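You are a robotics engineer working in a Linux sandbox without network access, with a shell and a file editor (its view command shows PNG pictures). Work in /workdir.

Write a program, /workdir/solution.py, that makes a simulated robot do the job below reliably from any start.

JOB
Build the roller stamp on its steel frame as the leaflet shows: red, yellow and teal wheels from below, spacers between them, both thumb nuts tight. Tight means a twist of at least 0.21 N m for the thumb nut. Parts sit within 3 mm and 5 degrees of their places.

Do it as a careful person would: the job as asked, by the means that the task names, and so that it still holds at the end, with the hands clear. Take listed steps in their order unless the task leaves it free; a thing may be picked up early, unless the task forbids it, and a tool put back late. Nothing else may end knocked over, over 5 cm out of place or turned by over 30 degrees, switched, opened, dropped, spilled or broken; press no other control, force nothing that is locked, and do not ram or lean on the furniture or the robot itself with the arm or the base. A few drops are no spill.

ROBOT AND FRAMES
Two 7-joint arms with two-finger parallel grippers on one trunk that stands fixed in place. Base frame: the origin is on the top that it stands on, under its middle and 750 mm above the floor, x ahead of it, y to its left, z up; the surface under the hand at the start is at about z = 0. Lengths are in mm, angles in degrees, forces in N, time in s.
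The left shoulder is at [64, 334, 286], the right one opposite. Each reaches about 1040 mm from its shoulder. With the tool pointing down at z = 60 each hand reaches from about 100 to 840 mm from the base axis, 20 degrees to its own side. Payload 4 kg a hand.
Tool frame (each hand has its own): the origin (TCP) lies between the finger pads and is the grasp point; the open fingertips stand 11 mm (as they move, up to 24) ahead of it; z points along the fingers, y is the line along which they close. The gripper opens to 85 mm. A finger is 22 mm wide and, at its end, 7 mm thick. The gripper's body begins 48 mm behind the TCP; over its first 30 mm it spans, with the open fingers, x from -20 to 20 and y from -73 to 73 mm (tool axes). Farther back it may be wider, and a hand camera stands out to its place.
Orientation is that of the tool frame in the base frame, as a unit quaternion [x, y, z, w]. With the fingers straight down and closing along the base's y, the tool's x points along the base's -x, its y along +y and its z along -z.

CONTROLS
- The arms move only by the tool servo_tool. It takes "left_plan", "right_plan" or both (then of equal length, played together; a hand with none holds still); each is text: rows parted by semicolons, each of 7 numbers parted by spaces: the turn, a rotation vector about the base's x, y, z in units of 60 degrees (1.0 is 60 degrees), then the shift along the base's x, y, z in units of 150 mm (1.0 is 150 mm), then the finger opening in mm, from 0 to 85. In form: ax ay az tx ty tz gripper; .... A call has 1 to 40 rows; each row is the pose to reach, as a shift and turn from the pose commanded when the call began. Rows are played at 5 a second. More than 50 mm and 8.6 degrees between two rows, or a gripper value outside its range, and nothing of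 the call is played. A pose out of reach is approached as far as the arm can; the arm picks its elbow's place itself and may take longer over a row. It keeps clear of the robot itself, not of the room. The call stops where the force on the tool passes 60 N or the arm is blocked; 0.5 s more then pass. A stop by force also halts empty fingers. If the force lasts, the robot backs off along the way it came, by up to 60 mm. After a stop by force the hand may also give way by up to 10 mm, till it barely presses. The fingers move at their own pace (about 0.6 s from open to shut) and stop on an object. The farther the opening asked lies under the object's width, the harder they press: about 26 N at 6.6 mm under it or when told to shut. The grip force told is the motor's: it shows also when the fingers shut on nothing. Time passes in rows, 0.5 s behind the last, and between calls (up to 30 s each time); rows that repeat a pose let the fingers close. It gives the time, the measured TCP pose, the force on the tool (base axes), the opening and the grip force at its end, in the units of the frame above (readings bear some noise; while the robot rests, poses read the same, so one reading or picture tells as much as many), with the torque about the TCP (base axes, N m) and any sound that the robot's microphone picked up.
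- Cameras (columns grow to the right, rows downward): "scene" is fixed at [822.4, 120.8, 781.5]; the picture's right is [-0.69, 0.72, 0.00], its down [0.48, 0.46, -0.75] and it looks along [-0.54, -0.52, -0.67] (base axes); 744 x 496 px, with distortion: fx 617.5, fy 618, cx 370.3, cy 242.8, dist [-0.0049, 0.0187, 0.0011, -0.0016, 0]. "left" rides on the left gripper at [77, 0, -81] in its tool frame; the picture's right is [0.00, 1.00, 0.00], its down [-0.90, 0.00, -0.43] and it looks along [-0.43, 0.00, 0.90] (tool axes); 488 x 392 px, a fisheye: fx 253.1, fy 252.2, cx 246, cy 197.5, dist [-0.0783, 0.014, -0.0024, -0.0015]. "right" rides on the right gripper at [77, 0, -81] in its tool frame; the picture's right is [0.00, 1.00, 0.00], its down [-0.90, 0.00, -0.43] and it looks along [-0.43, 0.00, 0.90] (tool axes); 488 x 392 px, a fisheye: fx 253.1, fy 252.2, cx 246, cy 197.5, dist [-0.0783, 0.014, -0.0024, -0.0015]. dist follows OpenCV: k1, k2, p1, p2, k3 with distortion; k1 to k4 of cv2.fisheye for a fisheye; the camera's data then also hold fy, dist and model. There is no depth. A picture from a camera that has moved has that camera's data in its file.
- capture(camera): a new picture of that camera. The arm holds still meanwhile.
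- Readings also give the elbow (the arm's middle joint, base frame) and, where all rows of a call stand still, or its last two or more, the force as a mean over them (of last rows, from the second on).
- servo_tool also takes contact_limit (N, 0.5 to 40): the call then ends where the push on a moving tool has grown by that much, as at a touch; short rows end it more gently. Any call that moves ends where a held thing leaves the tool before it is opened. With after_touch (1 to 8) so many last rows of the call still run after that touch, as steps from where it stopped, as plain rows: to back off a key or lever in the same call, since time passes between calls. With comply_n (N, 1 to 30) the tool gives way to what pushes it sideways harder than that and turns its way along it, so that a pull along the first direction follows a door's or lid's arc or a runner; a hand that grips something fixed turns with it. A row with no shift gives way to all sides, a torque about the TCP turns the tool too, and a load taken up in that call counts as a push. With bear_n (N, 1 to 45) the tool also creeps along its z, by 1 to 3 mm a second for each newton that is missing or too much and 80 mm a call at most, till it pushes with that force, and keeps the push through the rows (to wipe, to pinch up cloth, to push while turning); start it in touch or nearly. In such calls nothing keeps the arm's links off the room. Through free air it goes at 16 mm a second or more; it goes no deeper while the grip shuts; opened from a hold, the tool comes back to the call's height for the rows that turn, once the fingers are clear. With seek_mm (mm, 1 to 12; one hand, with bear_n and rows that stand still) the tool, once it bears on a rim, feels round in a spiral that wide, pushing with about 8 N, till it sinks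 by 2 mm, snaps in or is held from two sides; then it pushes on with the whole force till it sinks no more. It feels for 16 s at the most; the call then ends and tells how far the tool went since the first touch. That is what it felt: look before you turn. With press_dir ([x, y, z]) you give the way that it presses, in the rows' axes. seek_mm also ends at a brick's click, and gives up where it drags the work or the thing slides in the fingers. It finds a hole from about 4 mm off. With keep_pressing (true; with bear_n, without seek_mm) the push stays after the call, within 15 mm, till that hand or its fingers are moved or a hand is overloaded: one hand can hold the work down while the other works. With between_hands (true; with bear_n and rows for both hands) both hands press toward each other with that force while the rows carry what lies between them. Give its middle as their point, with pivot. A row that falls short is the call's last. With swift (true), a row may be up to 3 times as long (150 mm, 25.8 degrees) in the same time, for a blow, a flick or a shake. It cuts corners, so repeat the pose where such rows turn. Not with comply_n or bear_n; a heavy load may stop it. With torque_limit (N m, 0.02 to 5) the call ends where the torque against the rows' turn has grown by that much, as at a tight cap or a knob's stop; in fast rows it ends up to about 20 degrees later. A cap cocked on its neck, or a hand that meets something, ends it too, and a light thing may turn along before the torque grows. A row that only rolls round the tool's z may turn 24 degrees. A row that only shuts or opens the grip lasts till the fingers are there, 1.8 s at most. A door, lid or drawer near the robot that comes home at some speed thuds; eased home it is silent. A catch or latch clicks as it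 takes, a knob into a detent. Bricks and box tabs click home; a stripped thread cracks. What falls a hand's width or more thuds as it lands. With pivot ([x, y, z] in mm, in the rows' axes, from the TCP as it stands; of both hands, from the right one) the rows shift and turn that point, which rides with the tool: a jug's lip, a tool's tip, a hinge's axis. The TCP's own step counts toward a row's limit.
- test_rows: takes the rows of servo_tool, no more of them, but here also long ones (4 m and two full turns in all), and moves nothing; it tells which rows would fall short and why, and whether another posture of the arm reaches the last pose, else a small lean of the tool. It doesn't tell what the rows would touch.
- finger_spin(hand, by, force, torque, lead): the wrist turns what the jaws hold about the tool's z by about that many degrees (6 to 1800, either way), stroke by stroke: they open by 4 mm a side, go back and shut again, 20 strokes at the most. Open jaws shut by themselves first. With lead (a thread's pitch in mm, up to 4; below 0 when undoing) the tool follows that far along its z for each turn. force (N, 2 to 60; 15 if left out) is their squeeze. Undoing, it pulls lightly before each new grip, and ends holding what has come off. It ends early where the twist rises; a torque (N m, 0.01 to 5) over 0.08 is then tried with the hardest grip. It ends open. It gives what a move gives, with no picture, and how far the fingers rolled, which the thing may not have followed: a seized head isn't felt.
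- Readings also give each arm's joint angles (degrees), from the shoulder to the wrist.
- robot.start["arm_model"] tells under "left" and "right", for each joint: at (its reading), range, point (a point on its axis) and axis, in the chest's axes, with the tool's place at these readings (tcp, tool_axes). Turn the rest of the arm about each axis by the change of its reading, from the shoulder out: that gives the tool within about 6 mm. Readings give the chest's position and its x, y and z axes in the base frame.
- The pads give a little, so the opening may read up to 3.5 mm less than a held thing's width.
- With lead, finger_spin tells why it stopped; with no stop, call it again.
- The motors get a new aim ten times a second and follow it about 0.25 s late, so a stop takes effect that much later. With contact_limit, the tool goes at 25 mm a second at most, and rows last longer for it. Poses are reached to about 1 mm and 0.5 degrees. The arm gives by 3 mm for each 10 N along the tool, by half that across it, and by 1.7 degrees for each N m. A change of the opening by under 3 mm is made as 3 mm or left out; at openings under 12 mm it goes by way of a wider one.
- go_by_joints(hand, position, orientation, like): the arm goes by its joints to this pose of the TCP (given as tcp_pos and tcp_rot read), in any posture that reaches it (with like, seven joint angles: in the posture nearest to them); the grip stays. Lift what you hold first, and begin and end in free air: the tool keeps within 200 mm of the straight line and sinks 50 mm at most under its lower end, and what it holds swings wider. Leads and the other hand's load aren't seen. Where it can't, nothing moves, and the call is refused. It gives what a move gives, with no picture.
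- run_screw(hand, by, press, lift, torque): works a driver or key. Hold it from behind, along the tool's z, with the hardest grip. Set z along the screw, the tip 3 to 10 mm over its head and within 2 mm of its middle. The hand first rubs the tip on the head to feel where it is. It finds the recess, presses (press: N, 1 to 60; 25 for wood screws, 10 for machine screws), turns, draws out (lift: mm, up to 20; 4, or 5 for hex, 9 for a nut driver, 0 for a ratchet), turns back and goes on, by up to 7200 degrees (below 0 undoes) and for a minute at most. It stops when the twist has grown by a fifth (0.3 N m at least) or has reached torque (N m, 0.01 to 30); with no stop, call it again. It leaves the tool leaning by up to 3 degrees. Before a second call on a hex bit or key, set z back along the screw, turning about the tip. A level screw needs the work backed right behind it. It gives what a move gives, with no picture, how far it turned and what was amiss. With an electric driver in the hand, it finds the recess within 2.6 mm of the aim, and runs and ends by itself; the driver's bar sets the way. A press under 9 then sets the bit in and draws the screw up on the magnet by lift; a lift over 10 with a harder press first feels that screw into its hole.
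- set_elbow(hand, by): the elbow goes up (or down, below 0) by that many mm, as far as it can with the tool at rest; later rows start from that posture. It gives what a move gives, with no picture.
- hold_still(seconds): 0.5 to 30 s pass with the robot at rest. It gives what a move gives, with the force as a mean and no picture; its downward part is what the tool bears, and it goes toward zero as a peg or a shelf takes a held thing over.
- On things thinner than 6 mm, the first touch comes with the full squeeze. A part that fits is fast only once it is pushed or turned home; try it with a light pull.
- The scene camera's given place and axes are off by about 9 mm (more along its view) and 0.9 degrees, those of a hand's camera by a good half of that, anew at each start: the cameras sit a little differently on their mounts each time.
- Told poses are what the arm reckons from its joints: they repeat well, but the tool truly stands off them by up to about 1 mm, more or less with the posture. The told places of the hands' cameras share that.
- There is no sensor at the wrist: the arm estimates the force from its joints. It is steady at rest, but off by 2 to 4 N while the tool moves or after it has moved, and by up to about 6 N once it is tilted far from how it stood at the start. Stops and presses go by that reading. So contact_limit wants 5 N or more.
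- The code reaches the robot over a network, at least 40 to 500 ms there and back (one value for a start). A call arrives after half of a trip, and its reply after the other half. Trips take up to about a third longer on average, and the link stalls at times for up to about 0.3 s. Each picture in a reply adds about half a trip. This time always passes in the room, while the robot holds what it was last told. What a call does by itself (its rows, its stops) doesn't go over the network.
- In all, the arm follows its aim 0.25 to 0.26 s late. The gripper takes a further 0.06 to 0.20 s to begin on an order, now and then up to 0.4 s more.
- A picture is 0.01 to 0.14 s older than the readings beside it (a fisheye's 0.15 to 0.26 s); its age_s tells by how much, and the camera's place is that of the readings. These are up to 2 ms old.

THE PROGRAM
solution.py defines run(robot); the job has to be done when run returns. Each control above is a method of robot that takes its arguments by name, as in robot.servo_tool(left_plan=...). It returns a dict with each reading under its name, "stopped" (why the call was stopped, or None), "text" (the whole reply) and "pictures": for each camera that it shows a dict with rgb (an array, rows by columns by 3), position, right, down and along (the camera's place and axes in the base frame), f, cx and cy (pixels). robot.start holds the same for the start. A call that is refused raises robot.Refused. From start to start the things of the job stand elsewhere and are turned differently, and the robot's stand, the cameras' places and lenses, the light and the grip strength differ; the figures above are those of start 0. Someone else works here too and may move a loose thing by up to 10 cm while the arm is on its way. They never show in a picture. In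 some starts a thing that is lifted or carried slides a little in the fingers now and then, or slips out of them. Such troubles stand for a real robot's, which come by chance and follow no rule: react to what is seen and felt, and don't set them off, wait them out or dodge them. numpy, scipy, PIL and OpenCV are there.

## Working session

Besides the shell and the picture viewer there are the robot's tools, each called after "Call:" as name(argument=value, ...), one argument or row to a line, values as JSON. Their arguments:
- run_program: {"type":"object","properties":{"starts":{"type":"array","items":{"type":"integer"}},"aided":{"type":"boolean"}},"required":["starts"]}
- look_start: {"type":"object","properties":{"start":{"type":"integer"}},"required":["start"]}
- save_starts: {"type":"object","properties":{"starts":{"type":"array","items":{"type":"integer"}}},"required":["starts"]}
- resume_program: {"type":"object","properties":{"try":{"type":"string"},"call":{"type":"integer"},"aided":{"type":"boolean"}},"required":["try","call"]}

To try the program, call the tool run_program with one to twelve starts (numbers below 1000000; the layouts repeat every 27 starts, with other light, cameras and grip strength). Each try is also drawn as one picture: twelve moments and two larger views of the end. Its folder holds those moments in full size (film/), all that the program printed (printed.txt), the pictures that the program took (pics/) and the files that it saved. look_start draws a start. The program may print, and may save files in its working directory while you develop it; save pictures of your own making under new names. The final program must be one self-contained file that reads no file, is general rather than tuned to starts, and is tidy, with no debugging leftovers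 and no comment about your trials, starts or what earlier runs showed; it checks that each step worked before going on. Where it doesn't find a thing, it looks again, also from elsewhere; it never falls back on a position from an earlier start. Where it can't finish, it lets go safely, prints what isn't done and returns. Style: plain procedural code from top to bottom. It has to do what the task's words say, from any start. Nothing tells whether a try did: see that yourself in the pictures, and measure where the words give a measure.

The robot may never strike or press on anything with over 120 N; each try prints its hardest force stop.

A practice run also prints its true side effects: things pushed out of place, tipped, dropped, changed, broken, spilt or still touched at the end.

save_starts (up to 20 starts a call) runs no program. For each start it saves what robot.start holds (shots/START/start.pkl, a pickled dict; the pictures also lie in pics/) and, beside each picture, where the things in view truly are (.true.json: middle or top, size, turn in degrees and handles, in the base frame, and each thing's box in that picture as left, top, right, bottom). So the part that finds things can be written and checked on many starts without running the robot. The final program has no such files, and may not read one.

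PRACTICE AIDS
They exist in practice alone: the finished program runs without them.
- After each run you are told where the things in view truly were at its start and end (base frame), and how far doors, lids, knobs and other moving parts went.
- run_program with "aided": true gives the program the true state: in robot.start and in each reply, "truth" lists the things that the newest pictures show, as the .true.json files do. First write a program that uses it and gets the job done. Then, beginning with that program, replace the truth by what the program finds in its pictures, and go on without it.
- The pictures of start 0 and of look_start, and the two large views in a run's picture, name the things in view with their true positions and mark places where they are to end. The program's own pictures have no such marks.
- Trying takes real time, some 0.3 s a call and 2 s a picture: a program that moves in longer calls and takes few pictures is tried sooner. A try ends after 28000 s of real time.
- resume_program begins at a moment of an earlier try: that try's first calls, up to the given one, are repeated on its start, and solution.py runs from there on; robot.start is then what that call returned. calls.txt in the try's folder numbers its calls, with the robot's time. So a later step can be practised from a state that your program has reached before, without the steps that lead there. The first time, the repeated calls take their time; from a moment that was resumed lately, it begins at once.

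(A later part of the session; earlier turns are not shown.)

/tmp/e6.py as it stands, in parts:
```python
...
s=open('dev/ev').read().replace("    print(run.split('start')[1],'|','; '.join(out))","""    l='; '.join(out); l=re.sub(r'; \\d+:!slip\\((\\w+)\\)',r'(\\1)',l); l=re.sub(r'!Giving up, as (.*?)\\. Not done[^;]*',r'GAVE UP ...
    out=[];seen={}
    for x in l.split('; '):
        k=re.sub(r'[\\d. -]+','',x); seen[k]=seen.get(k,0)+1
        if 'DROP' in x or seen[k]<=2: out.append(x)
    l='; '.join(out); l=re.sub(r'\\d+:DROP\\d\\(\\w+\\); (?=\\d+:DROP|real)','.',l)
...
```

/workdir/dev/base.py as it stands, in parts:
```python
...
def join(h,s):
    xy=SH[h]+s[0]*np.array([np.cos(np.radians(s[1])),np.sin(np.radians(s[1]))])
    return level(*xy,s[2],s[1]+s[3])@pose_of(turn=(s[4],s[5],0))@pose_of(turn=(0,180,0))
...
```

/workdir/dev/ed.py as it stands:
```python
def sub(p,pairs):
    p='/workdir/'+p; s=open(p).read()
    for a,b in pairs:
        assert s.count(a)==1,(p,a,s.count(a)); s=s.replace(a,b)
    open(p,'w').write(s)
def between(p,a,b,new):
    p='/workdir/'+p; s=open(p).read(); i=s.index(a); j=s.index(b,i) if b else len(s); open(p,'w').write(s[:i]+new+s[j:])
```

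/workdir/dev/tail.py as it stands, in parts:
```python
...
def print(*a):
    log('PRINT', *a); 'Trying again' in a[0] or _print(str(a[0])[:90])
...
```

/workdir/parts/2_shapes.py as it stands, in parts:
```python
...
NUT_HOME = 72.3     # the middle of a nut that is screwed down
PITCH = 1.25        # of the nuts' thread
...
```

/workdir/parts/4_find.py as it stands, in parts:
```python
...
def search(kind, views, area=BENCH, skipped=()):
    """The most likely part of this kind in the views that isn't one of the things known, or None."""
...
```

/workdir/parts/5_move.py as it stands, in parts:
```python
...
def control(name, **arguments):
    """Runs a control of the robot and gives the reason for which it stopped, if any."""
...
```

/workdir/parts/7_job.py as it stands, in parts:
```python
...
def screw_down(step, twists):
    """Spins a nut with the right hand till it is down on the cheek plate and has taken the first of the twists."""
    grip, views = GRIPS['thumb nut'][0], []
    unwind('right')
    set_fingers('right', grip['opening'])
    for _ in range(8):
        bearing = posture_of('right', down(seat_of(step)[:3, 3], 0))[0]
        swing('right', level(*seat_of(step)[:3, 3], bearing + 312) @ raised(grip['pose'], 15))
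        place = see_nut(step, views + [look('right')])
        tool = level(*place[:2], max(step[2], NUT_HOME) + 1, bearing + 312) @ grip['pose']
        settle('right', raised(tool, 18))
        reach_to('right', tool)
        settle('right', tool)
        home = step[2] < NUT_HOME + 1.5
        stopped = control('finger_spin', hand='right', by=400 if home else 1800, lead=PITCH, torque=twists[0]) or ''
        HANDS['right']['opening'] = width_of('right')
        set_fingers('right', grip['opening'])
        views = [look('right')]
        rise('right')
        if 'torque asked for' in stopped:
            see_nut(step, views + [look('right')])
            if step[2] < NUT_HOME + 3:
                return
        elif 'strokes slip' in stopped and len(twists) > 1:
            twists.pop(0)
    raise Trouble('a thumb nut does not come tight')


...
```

View /workdir/runs/043_start120/film.png

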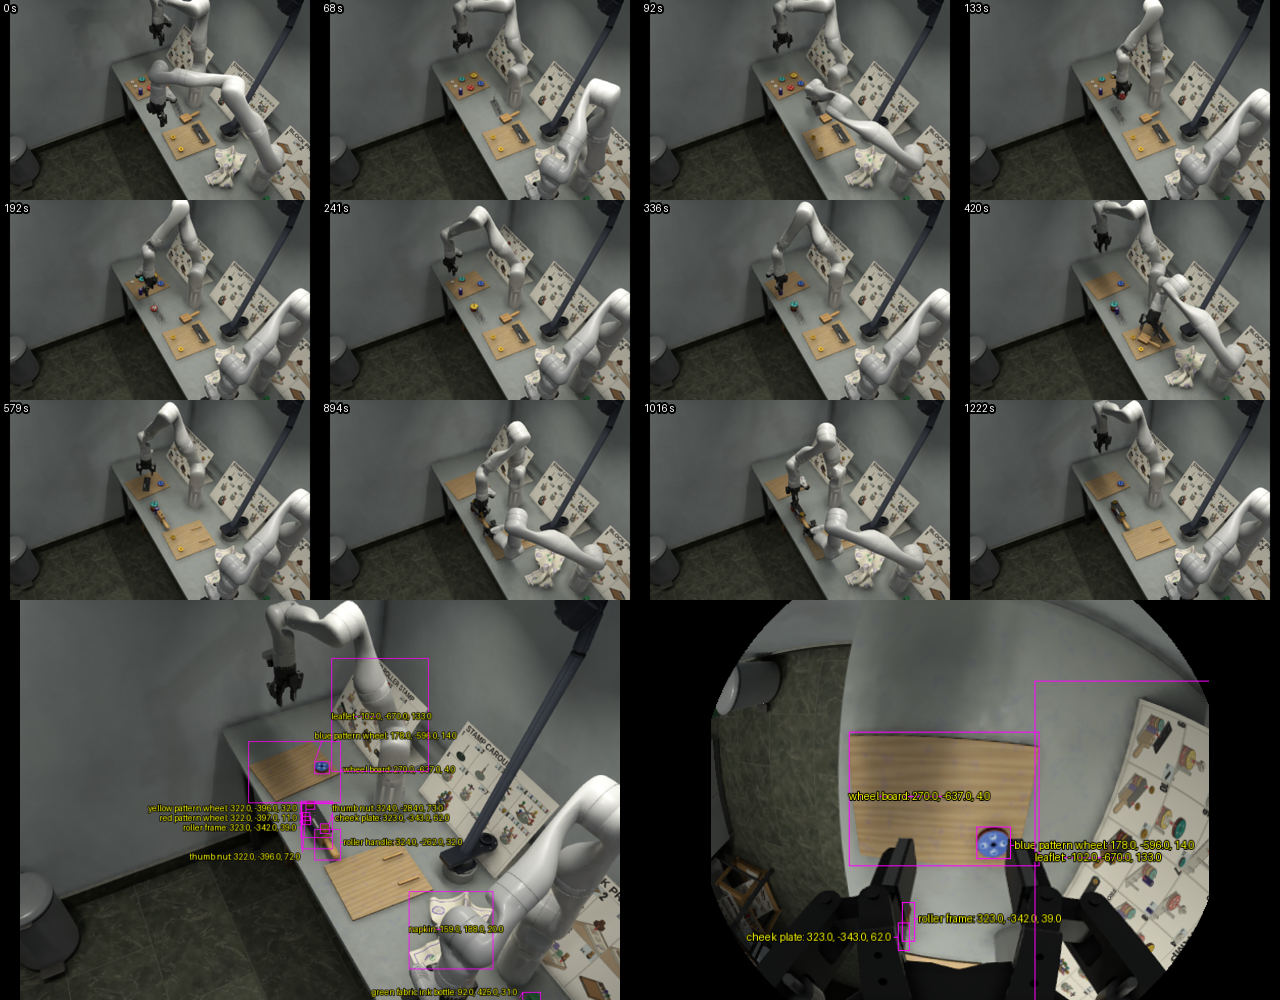

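```bash
cd /workdir; for r in 121 122; do grep -A400 "WORK tighten" runs/043_start$r/log.txt | grep "finger_spin\|  nut\|follow\|right {" | cut -c1-290 | sed 's/follow True . //; s/tilt 0.0 //; s/finger_spin right//; s/.lead.: 1.25, //; s/the twist at the wrist rose to the torque asked for/TORQUE/' | tail -24; echo; done
```

```text
 459   981   frame [ 323.8 -341.    -0. ] yaw 90.4 q 0.80 m 0.67 n 402  
 459   981   nut -54.0 [ 324.1 -395.    79.9] post [ 324.2 -395. ] 
 467   992    .  {'by': 1800, 'torque': 0.36} [324.0, -395.4, 95.0] F [-0.2, 1.1, 0.7] w 42.0 Q [32, 28, 62, 137, -43, 38, -129]  fingers rolled: 1030.0 | strokes: 6
 474  1073   frame [ 323.9 -340.8   -0. ] yaw 90.4 q 0.65 m 0.54 n 1071  
 474  1073   nut -54.0 [ 324.2 -394.9   75.7] post [ 324.3 -394.8] 
 481  1084    .  {'by': 1800, 'torque': 0.36} [324.1, -395.4, 90.1] F [-0.9, 0.0, 0.4] w 42.0 Q [31, 28, 61, 138, -44, 36, -128]  fingers rolled: 1030.0 | strokes: 6
 488  1165   frame [ 324.1 -340.7   -0. ] yaw 90.3 q 0.65 m 0.54 n 1074  
 488  1165   nut -54.0 [ 324.2 -394.9   72.6] post [ 324.3 -394.7] 
 494  1174    .  {'by': 400, 'torque': 0.36} [323.4, -395.0, 90.8] F [-1.0, 1.0, 0.2] w 42.0 Q [9, 20, 28, 137, -20, 27, -1] TORQUE fingers rolled: 180.0 | strokes: 3
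 498  1196   frame [ 322.7 -340.9   -0. ] yaw 89.9 q 0.69 m 0.58 n 989  
 498  1196   nut -54.0 [ 322.5 -395.    72.5] post [ 322.6 -394.9] 
 502  1207   frame [ 323.  -341.7   -0. ] yaw 89.8 q 0.62 m 0.52 n 484  
 502  1207   nut 58.0 [ 323.7 -282.9   72.4] post [ 323.2 -283.7] 
 505  1212    .  {'by': 400, 'torque': 0.36} [322.5, -283.2, 92.1] F [-0.2, 1.0, -1.8] w 45.2 Q [-6, 20, -20, 136, 15, 26, 134] TORQUE fingers rolled: 31.0 | strokes: 2
 509  1229   frame [ 320.7 -340.8   -0. ] yaw 88.9 q 0.65 m 0.54 n 1131  
 509  1229   nut 58.0 [ 322.  -282.5   72.9] post [ 321.9 -282.8] 
 512  1235   frame [ 320.7 -340.4   -0. ] yaw 88.9 q 0.81 m 0.68 n 412  
 512  1235   nut -54.0 [ 319.6 -394.4   72.2] post [ 319.6 -394.4] 
 517  1242    .  {'by': 400, 'torque': 0.36} [315.5, -396.5, 89.7] F [0.1, 0.8, -0.2] w 44.8 Q [17, 21, 41, 138, -30, 29, -55]  fingers rolled: 400.0 | strokes: 4
 523  1289   frame [ 318.1 -339.8   -0. ] yaw 87.6 q 0.73 m 0.61 n 781  
 523  1289   nut -54.0 [ 315.6 -393.7   72.5] post [ 315.9 -393.8] 
 531  1300    .  {'by': 400, 'torque': 0.36} [316.1, -392.5, 93.6] F [-1.2, 2.0, 0.4] w 45.2 Q [-1, 18, 17, 137, -12, 26, 30] TORQUE fingers rolled: 349.0 | strokes: 5
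 535  1343   frame [ 312.7 -339.3   -0. ] yaw 85.8 q 0.69 m 0.58 n 1356  
 535  1343   nut -54.0 [ 308.7 -393.1   72.7] post [ 308.7 -393.2] 

 460   855   nut -54.0 [ 319.9 -396.3   80.1] post [ 319.9 -396.4] 
 468   864    .  {'by': 1800, 'torque': 0.36} [319.8, -395.2, 94.8] F [0.4, 0.1, -0.9] w 44.8 Q [34, 28, 64, 138, -43, 37, -129]  fingers rolled: 1030.0 | strokes: 6
 475   944   frame [ 323.2 -341.7   -0. ] yaw 86.3 q 0.65 m 0.54 n 1067  
 475   944   nut -54.0 [ 319.6 -395.7   77. ] post [ 319.7 -395.6] 
 483   953    .  {'by': 1800, 'torque': 0.36} [319.6, -395.7, 92.5] F [0.9, 0.9, 0.5] w 44.5 Q [32, 27, 62, 138, -43, 36, -128]  fingers rolled: 1030.0 | strokes: 6
 490  1033   frame [ 322.8 -341.8   -0. ] yaw 86.2 q 0.62 m 0.52 n 1078  
 490  1033   nut -54.0 [ 319.2 -395.6   73.8] post [ 319.2 -395.7] 
 498  1042    .  {'by': 400, 'torque': 0.36} [318.4, -395.1, 93.0] F [1.7, -0.4, -0.2] w 44.5 Q [27, 24, 53, 138, -36, 33, -65] TORQUE fingers rolled: 294.0 | strokes: 3
 502  1066   frame [ 321.4 -342.2   -0. ] yaw 85.7 q 0.63 m 0.52 n 786  
 502  1066   nut -54.0 [ 317.4 -396.1   73.4] post [ 317.3 -396.1] 
 504  1069    . go_by_joints right {'position': [250.0, -730.0, 260.0], 'orientation': [0.766044443118978, -0.6427876096865394, -4.690669376351366e-17, -3.9359389436709925e-17], 'like': [np.float64(-64.59228189105153), 20, 0, 90, 0, np.float64(69.45218143423094), np.float64(-15.40771810894
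 508  1084   frame [ 322.4 -342.2   -0. ] yaw 85.6 q 0.61 m 0.50 n 486  
 508  1084   nut 58.0 [ 326.8 -284.1   72.8] post [ 326.8 -284.3] 
 516  1093    .  {'by': 400, 'torque': 0.36} [323.4, -285.8, 89.9] F [1.2, 0.5, -0.3] w 44.8 Q [31, 19, 26, 138, -18, 26, -87]  fingers rolled: 400.0 | strokes: 7
 522  1155   frame [ 315.8 -340.6   -0. ] yaw 82.9 q 0.54 m 0.45 n 757  
 522  1155   nut 58.0 [ 322.7 -283.5   73.2] post [ 322.9 -283.1] 
 527  1161    .  {'by': 400, 'torque': 0.36} [322.4, -282.7, 90.1] F [2.1, 1.3, 0.0] w 44.8 Q [11, 18, 1, 137, -1, 25, 17] TORQUE fingers rolled: 349.0 | strokes: 5
 531  1204   frame [ 315.3 -341.1   -0. ] yaw 83.3 q 0.54 m 0.45 n 910  
 531  1204   nut 58.0 [ 322.3 -283.8   72.7] post [ 322.1 -283.5] 
 534  1210   frame [ 315.8 -340.4   -0. ] yaw 83.1 q 0.78 m 0.65 n 473  
 534  1210   nut -54.0 [ 309.3 -394.1   72.9] post [ 309.3 -394.1] 
 542  1218    .  {'by': 400, 'torque': 0.36} [309.8, -394.3, 92.7] F [2.4, 0.5, 1.0] w 44.5 Q [2, 18, 21, 138, -16, 26, -1] TORQUE fingers rolled: 356.0 | strokes: 5
 546  1261   frame [ 315.1 -341.    -0. ] yaw 83.4 q 0.62 m 0.52 n 1053  
 546  1261   nut -54.0 [ 308.8 -394.7   72.8] post [ 308.9 -394.7] 
```

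```bash
cd /workdir; grep -h "finger_spin" runs/*/log.txt | grep -o "{[^}]*}" | sort | uniq -c | sort -rn | head -20; for f in $(grep -l "finger_spin.*'force'" runs/*/log.txt | head -30); do echo $f $(grep "finger_spin" $f | sed -E "s/.*'by': ([0-9]+).*\{?/&/" | python3 -c "
import sys,re
o=[]
for l in sys.stdin:
    a=re.search(r'\{[^}]*\}',l).group(0); d=eval(a); m=re.search(r'rolled: (\S+)',l); s=re.search(r'at about (\S+)',l)
    o.append('%s/%s:%s%s'%(d.get('force'),d.get('torque'),'T' if 'torque asked' in l else 'S'+s.group(1)+'_' if s else '-',m and m.group(1)[:-2]))
print(' '.join(o))"); done | cut -c1-260; grep -h "finger_force\|took" runs/043_start122/log.txt | head -3
```

```text
    160 {'by': 1800, 'lead': 1.25, 'torque': 0.36}
    134 {'by': 400, 'lead': 1.25, 'torque': 0.36}
    114 {'by': 1800, 'lead': 1.25, 'torque': 0.4}
     18 {'by': 400, 'lead': 1.25, 'torque': 0.31}
  42    94   took True 8.0 [ 0.2 -0.8  0. ]
  68   137   took True 51.5 [ 0.   0.4 -0.3]
  97   184   took True 51.2 [-0.8 -0.9 -0.3]
```

```bash
cd /workdir; cp parts/*.py dev/old/parts_038/; cat > /tmp/e5.py <<'EOF'
exec(open('/workdir/dev/ed.py').read())
sub('parts/7_job.py',[("""        home = step[2] < NUT_HOME + 1.5
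        stopped = control('finger_spin', hand='right', by=400 if home else 1800, lead=PITCH, torque=twists[0]) or ''
""","""        by = 400 if step[2] < NUT_HOME + 1.5 else 1800
        stopped = control('finger_spin', hand='right', by=by, force=24, lead=PITCH, torque=twists[0]) or ''
""")])
EOF
python3 /tmp/e5.py; dev/mk
```

```text
(no output)
```

Call:
run_program(
  starts=[121,122,132,133,134,135,136,137,138,139,140,141],
)

```text
start 121: the program ran to its end; ended at 1328 s after 541 calls; force stops 0; side effects: none; picture: runs/044_start121/film.png
truly, at the start (base frame, mm): roller frame middle [197.0, -385.0, 39.0], turned 112.0 degrees; red pattern wheel middle [187.0, -549.0, 14.0], turned -11.0 degrees; yellow pattern wheel middle [105.0, -654.0, 14.0], turned 64.0 degrees; teal pattern wheel middle [193.0, -649.0, 14.0], turned 14.0 degrees; spacer middle [282.0, -661.0, 13.0], turned -86.0 degrees; spacer middle [288.0, -616.0, 13.0], turned -76.0 degrees; ink roller middle [274.0, -532.0, 35.0], turned -86.0 degrees; roller handle middle [94.0, -40.0, 27.0], turned 89.0 degrees; cheek plate middle [182.0, -138.0, 20.0], turned 99.0 degrees; thumb nut middle [354.0, -152.0, 15.0], turned -81.0 degrees; thumb nut middle [342.0, -73.0, 15.0], turned -81.0 degrees; wheel board middle [190.0, -599.0, 4.0], turned 94.0 degrees; blue pattern wheel middle [99.0, -554.0, 14.0], turned 14.0 degrees; leaflet middle [-178.0, -592.0, 133.0], turned 89.0 degrees; handle board middle [261.0, -126.0, 9.0], turned 99.0 degrees
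truly, at the end (base frame, mm): roller frame middle [319.0, -343.0, 39.0], turned 87.0 degrees; red pattern wheel middle [316.0, -397.0, 11.0], turned -74.0 degrees; yellow pattern wheel middle [316.0, -397.0, 32.0], turned 137.0 degrees; teal pattern wheel middle [315.0, -397.0, 53.0], turned 117.0 degrees; roller handle middle [323.0, -262.0, 32.0], turned 87.0 degrees; cheek plate middle [319.0, -343.0, 62.0], turned 86.0 degrees; thumb nut middle [322.0, -285.0, 73.0], turned -109.0 degrees; thumb nut middle [316.0, -397.0, 72.0], turned 149.0 degrees; ink dauber middle [367.0, 430.0, 26.0], turned -90.0 degrees; square printing block middle [300.0, 425.0, 23.0], turned -86.0 degrees; violet fabric ink bottle middle [230.0, 428.0, 31.0], turned 80.0 degrees; wheel board middle [190.0, -599.0, 4.0], turned 94.0 degrees; round printing block middle [160.0, 430.0, 23.0], turned -90.0 degrees; blue pattern wheel middle [99.0, -554.0, 14.0], turned 14.0 degrees; green fabric ink bottle middle [92.0, 425.0, 31.0], turned 80.0 degrees; napkin middle [159.0, 188.0, 20.0], its own corners [[187.0, 268.0, 0.0], [286.0, 162.0, 0.0], [122.0, 57.0, 0.0], [19.0, 144.0, 0.0]], 36% lying open
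The roller stamp is built and both thumb nuts are tight.

start 122: the program ran to its end; ended at 1137 s after 534 calls; force stops 0; side effects: none; picture: runs/044_start122/film.png
truly, at the start (base frame, mm): roller frame middle [229.0, -320.0, 39.0], turned -33.0 degrees; red pattern wheel middle [229.0, -539.0, 14.0], turned -24.0 degrees; yellow pattern wheel middle [126.0, -623.0, 14.0], turned 51.0 degrees; teal pattern wheel middle [213.0, -637.0, 14.0], turned 1.0 degrees; spacer middle [297.0, -669.0, 13.0], turned -99.0 degrees; spacer middle [307.0, -608.0, 13.0], turned -99.0 degrees; ink roller middle [318.0, -541.0, 35.0], turned -99.0 degrees; roller handle middle [210.0, -159.0, 35.0], turned 57.0 degrees; cheek plate middle [119.0, -78.0, 20.0], turned 91.0 degrees; thumb nut middle [288.0, -115.0, 15.0], turned -89.0 degrees; thumb nut middle [287.0, -35.0, 15.0], turned -89.0 degrees; wheel board middle [221.0, -588.0, 4.0], turned 81.0 degrees; blue pattern wheel middle [142.0, -524.0, 14.0], turned 1.0 degrees; leaflet middle [-122.0, -673.0, 133.0], turned 80.0 degrees
truly, at the end (base frame, mm): roller frame middle [316.0, -342.0, 39.0], turned 82.0 degrees; red pattern wheel middle [309.0, -396.0, 11.0], turned -1.0 degrees; yellow pattern wheel middle [309.0, -396.0, 32.0], turned -2.0 degrees; teal pattern wheel middle [309.0, -396.0, 53.0], turned -83.0 degrees; ink roller middle [314.0, -356.0, 32.0], turned -153.0 degrees; roller handle middle [325.0, -261.0, 32.0], turned 84.0 degrees; cheek plate middle [316.0, -342.0, 62.0], turned 82.0 degrees; thumb nut middle [323.0, -285.0, 73.0], turned 160.0 degrees; thumb nut middle [309.0, -396.0, 72.0], turned 106.0 degrees; wheel board middle [221.0, -588.0, 4.0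], turned 81.0 degrees; blue pattern wheel middle [142.0, -524.0, 14.0], turned 1.0 degrees; napkin middle [159.0, 188.0, 20.0], its own corners [[187.0, 268.0, 0.0], [286.0, 162.0, 0.0], [122.0, 57.0, 0.0], [19.0, 144.0, 0.0]], 36% lying open; leaflet middle [-122.0, -673.0, 133.0], turned 80.0 degrees
The roller stamp is built and both thumb nuts are tight.

start 132: the program ran to its end; ended at 1066 s after 511 calls; force stops 0; side effects: none; picture: runs/044_start132/film.png
truly, at the start (base frame, mm): roller frame middle [220.0, -377.0, 39.0], turned 72.0 degrees; red pattern wheel middle [267.0, -579.0, 14.0], turned -37.0 degrees; yellow pattern wheel middle [148.0, -639.0, 14.0], turned 38.0 degrees; teal pattern wheel middle [230.0, -672.0, 14.0], turned -12.0 degrees; spacer middle [304.0, -722.0, 13.0], turned -112.0 degrees; spacer middle [325.0, -652.0, 13.0], turned 162.0 degrees; ink roller middle [353.0, -602.0, 35.0], turned -112.0 degrees; roller handle middle [232.0, -107.0, 35.0], turned -87.0 degrees; cheek plate middle [176.0, -112.0, 20.0], turned 91.0 degrees; thumb nut middle [331.0, -161.0, 15.0], turned 57.0 degrees; thumb nut middle [326.0, -50.0, 15.0], turned -12.0 degrees; leaflet middle [-96.0, -637.0, 133.0], turned 81.0 degrees; blue pattern wheel middle [186.0, -546.0, 14.0], turned -12.0 degrees; wheel board middle [248.0, -626.0, 4.0], turned 68.0 degrees; handle board middle [256.0, -110.0, 9.0], turned 91.0 degrees
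truly, at the end (base frame, mm): roller frame middle [323.0, -347.0, 39.0], turned 88.0 degrees; red pattern wheel middle [321.0, -402.0, 11.0], turned 53.0 degrees; yellow pattern wheel middle [322.0, -401.0, 32.0], turned 6.0 degrees; teal pattern wheel middle [322.0, -401.0, 53.0], turned 30.0 degrees; ink roller middle [322.0, -361.0, 32.0], turned 51.0 degrees; roller handle middle [325.0, -266.0, 32.0], turned 88.0 degrees; cheek plate middle [323.0, -347.0, 62.0], turned 89.0 degrees; thumb nut middle [325.0, -289.0, 73.0], turned 34.0 degrees; thumb nut middle [321.0, -401.0, 72.0], turned -73.0 degrees; wheel board middle [248.0, -626.0, 4.0], turned 68.0 degrees; blue pattern wheel middle [186.0, -546.0, 14.0], turned -12.0 degrees; leaflet middle [-96.0, -637.0, 133.0], turned 81.0 degrees; napkin middle [159.0, 188.0, 20.0], its own corners [[187.0, 268.0, 0.0], [286.0, 162.0, 0.0], [122.0, 57.0, 0.0], [19.0, 144.0, 0.0]], 36% lying open
The roller stamp is built and both thumb nuts are tight.

start 133: the program ran to its end; ended at 1459 s after 638 calls; force stops 0; side effects: none; picture: runs/044_start133/film.png
truly, at the start (base frame, mm): roller frame middle [181.0, -320.0, 39.0], turned 57.0 degrees; red pattern wheel middle [216.0, -555.0, 14.0], turned 2.0 degrees; yellow pattern wheel middle [161.0, -677.0, 14.0], turned 77.0 degrees; teal pattern wheel middle [245.0, -651.0, 14.0], turned 27.0 degrees; spacer middle [334.0, -642.0, 13.0], turned -73.0 degrees; spacer middle [313.0, -604.0, 13.0], turned 64.0 degrees; ink roller middle [296.0, -518.0, 35.0], turned -73.0 degrees; roller handle middle [295.0, -217.0, 35.0], turned -71.0 degrees; cheek plate middle [180.0, -114.0, 20.0], turned 96.0 degrees; thumb nut middle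 [351.0, -137.0, 15.0], turned -84.0 degrees; thumb nut middle [343.0, -57.0, 15.0], turned -84.0 degrees; wheel board middle [230.0, -603.0, 4.0], turned 107.0 degrees; handle board middle [260.0, -106.0, 9.0], turned 96.0 degrees; blue pattern wheel middle [132.0, -581.0, 14.0], turned 27.0 degrees
truly, at the end (base frame, mm): roller frame middle [325.0, -347.0, 39.0], turned 88.0 degrees; red pattern wheel middle [323.0, -401.0, 11.0], turned 88.0 degrees; yellow pattern wheel middle [323.0, -401.0, 32.0], turned 29.0 degrees; teal pattern wheel middle [323.0, -400.0, 53.0], turned -102.0 degrees; ink roller middle [324.0, -360.0, 32.0], turned 106.0 degrees; roller handle middle [327.0, -265.0, 32.0], turned 89.0 degrees; cheek plate middle [325.0, -347.0, 62.0], turned 88.0 degrees; thumb nut middle [327.0, -289.0, 73.0], turned 158.0 degrees; thumb nut middle [323.0, -401.0, 72.0], turned -53.0 degrees; ink dauber middle [367.0, 430.0, 26.0], turned -90.0 degrees; square printing block middle [300.0, 425.0, 23.0], turned -86.0 degrees; violet fabric ink bottle middle [230.0, 428.0, 31.0], turned 80.0 degrees; wheel board middle [230.0, -603.0, 4.0], turned 107.0 degrees; blue pattern wheel middle [132.0, -581.0, 14.0], turned 27.0 degrees; round printing block middle [160.0, 430.0, 23.0], turned -90.0 degrees; green fabric ink bottle middle [92.0, 425.0, 31.0], turned 80.0 degrees
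The roller stamp is built and both thumb nuts are tight.

start 134: the program ran to its end; ended at 1147 s after 513 calls; force stops 0; side effects: none; picture: runs/044_start134/film.png
truly, at the start (base frame, mm): roller frame middle [163.0, -354.0, 39.0], turned 91.0 degrees; red pattern wheel middle [253.0, -554.0, 14.0], turned 154.0 degrees; yellow pattern wheel middle [160.0, -648.0, 14.0], turned 67.0 degrees; teal pattern wheel middle [247.0, -637.0, 14.0], turned 17.0 degrees; spacer middle [337.0, -645.0, 13.0], turned -83.0 degrees; spacer middle [330.0, -584.0, 13.0], turned -83.0 degrees; ink roller middle [322.0, -516.0, 35.0], turned -83.0 degrees; roller handle middle [245.0, -104.0, 35.0], turned 98.0 degrees; cheek plate middle [161.0, -115.0, 20.0], turned 98.0 degrees; thumb nut middle [339.0, -121.0, 15.0], turned 15.0 degrees; thumb nut middle [333.0, -39.0, 15.0], turned 2.0 degrees; wheel board middle [242.0, -588.0, 4.0], turned 97.0 degrees; blue pattern wheel middle [149.0, -548.0, 14.0], turned 17.0 degrees; handle board middle [240.0, -104.0, 9.0], turned 98.0 degrees
truly, at the end (base frame, mm): roller frame middle [323.0, -347.0, 39.0], turned 88.0 degrees; red pattern wheel middle [321.0, -401.0, 11.0], turned -132.0 degrees; yellow pattern wheel middle [321.0, -401.0, 32.0], turned 155.0 degrees; teal pattern wheel middle [321.0, -401.0, 53.0], turned 75.0 degrees; ink roller middle [323.0, -361.0, 32.0], turned 156.0 degrees; roller handle middle [325.0, -267.0, 32.0], turned 88.0 degrees; cheek plate middle [323.0, -348.0, 62.0], turned 88.0 degrees; thumb nut middle [325.0, -289.0, 73.0], turned 63.0 degrees; thumb nut middle [321.0, -401.0, 72.0], turned -150.0 degrees; ink dauber middle [367.0, 430.0, 26.0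], turned -90.0 degrees; square printing block middle [300.0, 425.0, 23.0], turned -86.0 degrees; violet fabric ink bottle middle [230.0, 428.0, 31.0], turned 80.0 degrees; wheel board middle [242.0, -588.0, 4.0], turned 97.0 degrees; blue pattern wheel middle [149.0, -548.0, 14.0], turned 17.0 degrees; round printing block middle [160.0, 430.0, 23.0], turned -90.0 degrees; green fabric ink bottle middle [92.0, 425.0, 31.0], turned 80.0 degrees
The roller stamp is built and both thumb nuts are tight.

start 135: the program ran to its end; ended at 1386 s after 625 calls; force stops 0; side effects: none; picture: runs/044_start135/film.png
truly, at the start (base frame, mm): roller frame middle [168.0, -327.0, 39.0], turned 84.0 degrees; red pattern wheel middle [224.0, -563.0, 14.0], turned -7.0 degrees; yellow pattern wheel middle [150.0, -674.0, 14.0], turned 68.0 degrees; teal pattern wheel middle [238.0, -662.0, 14.0], turned 18.0 degrees; spacer middle [327.0, -669.0, 13.0], turned -82.0 degrees; spacer middle [319.0, -607.0, 13.0], turned -82.0 degrees; ink roller middle [329.0, -562.0, 35.0], turned 26.0 degrees; roller handle middle [257.0, -232.0, 27.0], turned -97.0 degrees; cheek plate middle [145.0, -95.0, 20.0], turned 92.0 degrees; thumb nut middle [315.0, -128.0, 15.0], turned -88.0 degrees; thumb nut middle [318.0, -30.0, 15.0], turned 2.0 degrees; wheel board middle [231.0, -613.0, 4.0], turned 98.0 degrees; leaflet middle [-63.0, -690.0, 133.0], turned 84.0 degrees; blue pattern wheel middle [137.0, -575.0, 14.0], turned 18.0 degrees; handle board middle [225.0, -91.0, 9.0], turned 92.0 degrees
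truly, at the end (base frame, mm): roller frame middle [321.0, -346.0, 39.0], turned 75.0 degrees; red pattern wheel middle [308.0, -398.0, 11.0], turned 4.0 degrees; yellow pattern wheel middle [308.0, -398.0, 32.0], turned 7.0 degrees; teal pattern wheel middle [308.0, -398.0, 53.0], turned -75.0 degrees; ink roller middle [319.0, -359.0, 32.0], turned 161.0 degrees; roller handle middle [341.0, -268.0, 32.0], turned 76.0 degrees; cheek plate middle [321.0, -346.0, 62.0], turned 76.0 degrees; thumb nut middle [336.0, -290.0, 73.0], turned 174.0 degrees; thumb nut middle [308.0, -398.0, 72.0], turned 140.0 degrees; wheel board middle [231.0, -613.0, 4.0], turned 98.0 degrees; blue pattern wheel middle [137.0, -575.0, 14.0], turned 18.0 degrees; leaflet middle [-63.0, -690.0, 133.0], turned 84.0 degrees; napkin middle [159.0, 188.0, 20.0], its own corners [[187.0, 268.0, 0.0], [286.0, 162.0, 0.0], [122.0, 57.0, 0.0], [19.0, 144.0, 0.0]], 36% lying open
The roller stamp is built and both thumb nuts are tight.

start 136: the program ran to its end; ended at 1147 s after 495 calls; force stops 0; side effects: none; picture: runs/044_start136/film.png
truly, at the start (base frame, mm): roller frame middle [207.0, -381.0, 39.0], turned 96.0 degrees; red pattern wheel middle [222.0, -547.0, 14.0], turned -8.0 degrees; yellow pattern wheel middle [108.0, -639.0, 14.0], turned 47.0 degrees; teal pattern wheel middle [194.0, -659.0, 14.0], turned -3.0 degrees; spacer middle [260.0, -704.0, 13.0], turned -42.0 degrees; spacer middle [290.0, -635.0, 13.0], turned -103.0 degrees; ink roller middle [305.0, -569.0, 35.0], turned -103.0 degrees; roller handle middle [187.0, -134.0, 35.0], turned -97.0 degrees; cheek plate middle [121.0, -86.0, 20.0], turned 87.0 degrees; thumb nut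 middle [289.0, -119.0, 15.0], turned -105.0 degrees; thumb nut middle [290.0, -54.0, 15.0], turned -93.0 degrees; leaflet middle [-87.0, -656.0, 133.0], turned 85.0 degrees; wheel board middle [205.0, -610.0, 4.0], turned 77.0 degrees; blue pattern wheel middle [130.0, -542.0, 14.0], turned -3.0 degrees
truly, at the end (base frame, mm): roller frame middle [322.0, -344.0, 39.0], turned 88.0 degrees; red pattern wheel middle [320.0, -398.0, 11.0], turned 123.0 degrees; yellow pattern wheel middle [320.0, -398.0, 32.0], turned -16.0 degrees; teal pattern wheel middle [320.0, -398.0, 53.0], turned 101.0 degrees; ink roller middle [322.0, -358.0, 32.0], turned 64.0 degrees; roller handle middle [325.0, -264.0, 32.0], turned 88.0 degrees; cheek plate middle [322.0, -345.0, 62.0], turned 88.0 degrees; thumb nut middle [324.0, -287.0, 73.0], turned -20.0 degrees; thumb nut middle [320.0, -398.0, 72.0], turned -60.0 degrees; wheel board middle [205.0, -610.0, 4.0], turned 77.0 degrees; blue pattern wheel middle [130.0, -542.0, 14.0], turned -3.0 degrees; leaflet middle [-87.0, -656.0, 133.0], turned 85.0 degrees; napkin middle [159.0, 188.0, 20.0], its own corners [[187.0, 268.0, 0.0], [286.0, 162.0, 0.0], [122.0, 57.0, 0.0], [19.0, 144.0, 0.0]], 36% lying open
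The roller stamp is built and both thumb nuts are tight.

start 137: the program ran to its end; ended at 1169 s after 568 calls; force stops 0; side effects: none; picture: runs/044_start137/film.png
truly, at the start (base frame, mm): roller frame middle [228.0, -360.0, 39.0], turned 101.0 degrees; red pattern wheel middle [199.0, -607.0, 14.0], turned -142.0 degrees; yellow pattern wheel middle [133.0, -704.0, 14.0], turned 68.0 degrees; teal pattern wheel middle [220.0, -692.0, 14.0], turned 18.0 degrees; spacer middle [297.0, -678.0, 13.0], turned -113.0 degrees; spacer middle [301.0, -636.0, 13.0], turned -82.0 degrees; ink roller middle [291.0, -568.0, 35.0], turned -82.0 degrees; roller handle middle [94.0, -189.0, 27.0], turned 95.0 degrees; cheek plate middle [142.0, -88.0, 20.0], turned 88.0 degrees; thumb nut middle [290.0, -129.0, 15.0], turned 72.0 degrees; thumb nut middle [311.0, -52.0, 15.0], turned -92.0 degrees; blue pattern wheel middle [119.0, -605.0, 14.0], turned 18.0 degrees; wheel board middle [213.0, -642.0, 4.0], turned 98.0 degrees; leaflet middle [-125.0, -606.0, 133.0], turned 98.0 degrees; handle board middle [222.0, -90.0, 9.0], turned 88.0 degrees
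truly, at the end (base frame, mm): roller frame middle [322.0, -347.0, 39.0], turned 90.0 degrees; red pattern wheel middle [322.0, -401.0, 11.0], turned 172.0 degrees; yellow pattern wheel middle [323.0, -400.0, 32.0], turned -20.0 degrees; teal pattern wheel middle [322.0, -401.0, 53.0], turned -73.0 degrees; ink roller middle [322.0, -360.0, 32.0], turned -98.0 degrees; roller handle middle [320.0, -266.0, 32.0], turned 92.0 degrees; cheek plate middle [323.0, -347.0, 62.0], turned 91.0 degrees; thumb nut middle [322.0, -289.0, 73.0], turned -25.0 degrees; thumb nut middle [322.0, -401.0, 72.0], turned 139.0 degrees; ink dauber middle [367.0, 430.0, 26.0], turned -90.0 degrees; square printing block middle [300.0, 425.0, 23.0], turned -86.0 degrees; wheel board middle [213.0, -642.0, 4.0], turned 98.0 degrees; violet fabric ink bottle middle [230.0, 428.0, 31.0], turned 80.0 degrees; blue pattern wheel middle [119.0, -605.0, 14.0], turned 18.0 degrees; round printing block middle [160.0, 430.0, 23.0], turned -90.0 degrees; green fabric ink bottle middle [92.0, 425.0, 31.0], turned 80.0 degrees
The roller stamp is built and both thumb nuts are tight.

start 138: the program ran to its end; ended at 1280 s after 611 calls; force stops 0; side effects: none; picture: runs/044_start138/film.png
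truly, at the start (base frame, mm): roller frame middle [223.0, -334.0, 39.0], turned 114.0 degrees; red pattern wheel middle [216.0, -521.0, 14.0], turned -9.0 degrees; yellow pattern wheel middle [127.0, -627.0, 14.0], turned -3.0 degrees; teal pattern wheel middle [227.0, -640.0, 14.0], turned 11.0 degrees; spacer middle [316.0, -630.0, 13.0], turned -84.0 degrees; spacer middle [309.0, -568.0, 13.0], turned -84.0 degrees; ink roller middle [303.0, -501.0, 35.0], turned -84.0 degrees; roller handle middle [241.0, -163.0, 35.0], turned 78.0 degrees; cheek plate middle [149.0, -107.0, 20.0], turned 87.0 degrees; thumb nut middle [315.0, -154.0, 15.0], turned -93.0 degrees; thumb nut middle [318.0, -75.0, 15.0], turned -93.0 degrees; wheel board middle [221.0, -571.0, 4.0], turned 96.0 degrees; blue pattern wheel middle [129.0, -530.0, 14.0], turned 16.0 degrees; handle board middle [229.0, -110.0, 9.0], turned 87.0 degrees; leaflet middle [-142.0, -627.0, 133.0], turned 80.0 degrees
truly, at the end (base frame, mm): roller frame middle [338.0, -481.0, 39.0], turned 57.0 degrees; red pattern wheel middle [308.0, -526.0, 11.0], turned 4.0 degrees; roller handle middle [382.0, -412.0, 32.0], turned 58.0 degrees; cheek plate middle [338.0, -481.0, 62.0], turned 57.0 degrees; thumb nut middle [370.0, -433.0, 73.0], turned 78.0 degrees; thumb nut middle [308.0, -526.0, 72.0], turned 2.0 degrees; wheel board middle [205.0, -639.0, 4.0], turned 78.0 degrees; blue pattern wheel middle [129.0, -571.0, 14.0], turned -2.0 degrees; napkin middle [159.0, 188.0, 20.0], its own corners [[187.0, 268.0, 0.0], [286.0, 162.0, 0.0], [122.0, 57.0, 0.0], [19.0, 144.0, 0.0]], 36% lying open; leaflet middle [-142.0, -627.0, 133.0], turned 80.0 degrees
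The roller stamp is built and both thumb nuts are tight.

start 139: the program ran to its end; ended at 1055 s after 510 calls; force stops 0; side effects: none; picture: runs/044_start139/film.png
truly, at the start (base frame, mm): roller frame middle [160.0, -346.0, 39.0], turned 87.0 degrees; red pattern wheel middle [229.0, -588.0, 14.0], turned 1.0 degrees; yellow pattern wheel middle [164.0, -690.0, 14.0], turned 123.0 degrees; teal pattern wheel middle [257.0, -684.0, 14.0], turned 26.0 degrees; spacer middle [338.0, -661.0, 13.0], turned 75.0 degrees; spacer middle [329.0, -617.0, 13.0], turned -74.0 degrees; ink roller middle [317.0, -563.0, 35.0], turned 141.0 degrees; roller handle middle [260.0, -118.0, 35.0], turned 74.0 degrees; cheek plate middle [179.0, -94.0, 20.0], turned 74.0 degrees; thumb nut middle [329.0, -179.0, 15.0], turned -106.0 degrees; thumb nut middle [351.0, -102.0, 15.0], turned -106.0 degrees; blue pattern wheel middle [144.0, -613.0, 14.0], turned 26.0 degrees; wheel board middle [243.0, -636.0, 4.0], turned 106.0 degrees; leaflet middle [-127.0, -693.0, 133.0], turned 98.0 degrees; handle board middle [255.0, -116.0, 9.0], turned 74.0 degrees
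truly, at the end (base frame, mm): roller frame middle [324.0, -372.0, 39.0], turned 90.0 degrees; red pattern wheel middle [324.0, -426.0, 11.0], turned -45.0 degrees; yellow pattern wheel middle [324.0, -426.0, 32.0], turned 65.0 degrees; teal pattern wheel middle [324.0, -426.0, 53.0], turned -79.0 degrees; ink roller middle [324.0, -385.0, 32.0], turned 151.0 degrees; roller handle middle [323.0, -291.0, 32.0], turned 91.0 degrees; cheek plate middle [325.0, -372.0, 62.0], turned 90.0 degrees; thumb nut middle [324.0, -314.0, 73.0], turned 166.0 degrees; thumb nut middle [324.0, -426.0, 72.0], turned 124.0 degrees; ink dauber middle [367.0, 430.0, 26.0], turned -90.0 degrees; square printing block middle [300.0, 425.0, 23.0], turned -86.0 degrees; wheel board middle [243.0, -636.0, 4.0], turned 106.0 degrees; violet fabric ink bottle middle [230.0, 428.0, 31.0], turned 80.0 degrees; blue pattern wheel middle [144.0, -613.0, 14.0], turned 26.0 degrees; round printing block middle [160.0, 430.0, 23.0], turned -90.0 degrees; green fabric ink bottle middle [92.0, 425.0, 31.0], turned 80.0 degrees
The roller stamp is built and both thumb nuts are tight.

start 140: the program ran to its end; ended at 1218 s after 535 calls; force stops 0; side effects: none; picture: runs/044_start140/film.png
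truly, at the start (base frame, mm): roller frame middle [180.0, -341.0, 39.0], turned 59.0 degrees; red pattern wheel middle [258.0, -515.0, 14.0], turned 157.0 degrees; yellow pattern wheel middle [156.0, -602.0, 14.0], turned 57.0 degrees; teal pattern wheel middle [244.0, -606.0, 14.0], turned 7.0 degrees; spacer middle [331.0, -629.0, 13.0], turned -93.0 degrees; spacer middle [347.0, -573.0, 13.0], turned -157.0 degrees; ink roller middle [342.0, -524.0, 35.0], turned 170.0 degrees; roller handle middle [337.0, -209.0, 27.0], turned -1.0 degrees; cheek plate middle [185.0, -77.0, 20.0], turned 92.0 degrees; thumb nut middle [354.0, -112.0, 15.0], turned -88.0 degrees; thumb nut middle [362.0, -25.0, 15.0], turned -84.0 degrees; wheel board middle [246.0, -556.0, 4.0], turned 87.0 degrees; handle board middle [265.0, -75.0, 9.0], turned 92.0 degrees; blue pattern wheel middle [161.0, -502.0, 14.0], turned 7.0 degrees
truly, at the end (base frame, mm): roller frame middle [316.0, -340.0, 39.0], turned 83.0 degrees; red pattern wheel middle [310.0, -393.0, 11.0], turned -179.0 degrees; yellow pattern wheel middle [309.0, -393.0, 32.0], turned 110.0 degrees; teal pattern wheel middle [309.0, -393.0, 53.0], turned 59.0 degrees; ink roller middle [314.0, -353.0, 32.0], turned -46.0 degrees; roller handle middle [325.0, -260.0, 32.0], turned 84.0 degrees; cheek plate middle [316.0, -340.0, 62.0], turned 83.0 degrees; thumb nut middle [323.0, -282.0, 73.0], turned 175.0 degrees; thumb nut middle [309.0, -393.0, 72.0], turned -72.0 degrees; wheel board middle [246.0, -556.0, 4.0], turned 87.0 degrees; blue pattern wheel middle [161.0, -502.0, 14.0], turned 7.0 degrees; leaflet middle [-70.0, -671.0, 133.0], turned 83.0 degrees; napkin middle [159.0, 188.0, 20.0], its own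 corners [[187.0, 268.0, 0.0], [286.0, 162.0, 0.0], [122.0, 57.0, 0.0], [19.0, 144.0, 0.0]], 36% lying open
The roller stamp is built and both thumb nuts are tight.

start 141: the program ran to its end; ended at 1592 s after 628 calls; force stops 0; side effects: none; picture: runs/044_start141/film.png
truly, at the start (base frame, mm): roller frame middle [180.0, -350.0, 39.0], turned 70.0 degrees; red pattern wheel middle [246.0, -533.0, 14.0], turned 0.0 degrees; yellow pattern wheel middle [186.0, -652.0, 14.0], turned 75.0 degrees; teal pattern wheel middle [271.0, -630.0, 14.0], turned 25.0 degrees; spacer middle [361.0, -625.0, 13.0], turned -75.0 degrees; spacer middle [331.0, -574.0, 13.0], turned -102.0 degrees; ink roller middle [328.0, -499.0, 35.0], turned -75.0 degrees; roller handle middle [253.0, -212.0, 27.0], turned -6.0 degrees; cheek plate middle [159.0, -76.0, 20.0], turned 88.0 degrees; thumb nut middle [309.0, -111.0, 15.0], turned -91.0 degrees; thumb nut middle [328.0, -41.0, 15.0], turned -92.0 degrees; wheel board middle [258.0, -581.0, 4.0], turned 105.0 degrees; blue pattern wheel middle [160.0, -555.0, 14.0], turned 25.0 degrees; handle board middle [239.0, -78.0, 9.0], turned 88.0 degrees
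truly, at the end (base frame, mm): roller frame middle [323.0, -345.0, 39.0], turned 88.0 degrees; red pattern wheel middle [321.0, -399.0, 11.0], turned 88.0 degrees; yellow pattern wheel middle [320.0, -399.0, 32.0], turned 12.0 degrees; teal pattern wheel middle [321.0, -399.0, 53.0], turned -126.0 degrees; roller handle middle [325.0, -264.0, 32.0], turned 89.0 degrees; cheek plate middle [324.0, -345.0, 62.0], turned 88.0 degrees; thumb nut middle [325.0, -287.0, 73.0], turned -50.0 degrees; thumb nut middle [321.0, -399.0, 72.0], turned -105.0 degrees; ink dauber middle [367.0, 430.0, 26.0], turned -90.0 degrees; square printing block middle [300.0, 425.0, 23.0], turned -86.0 degrees; violet fabric ink bottle middle [230.0, 428.0, 31.0], turned 80.0 degrees; wheel board middle [258.0, -581.0, 4.0], turned 105.0 degrees; blue pattern wheel middle [160.0, -555.0, 14.0], turned 25.0 degrees; round printing block middle [160.0, 430.0, 23.0], turned -90.0 degrees; green fabric ink bottle middle [92.0, 425.0, 31.0], turned 80.0 degrees; napkin middle [159.0, 188.0, 20.0], its own corners [[187.0, 268.0, 0.0], [286.0, 162.0, 0.0], [122.0, 57.0, 0.0], [19.0, 144.0, 0.0]], 36% lying open
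The roller stamp is built and both thumb nuts are tight.
```

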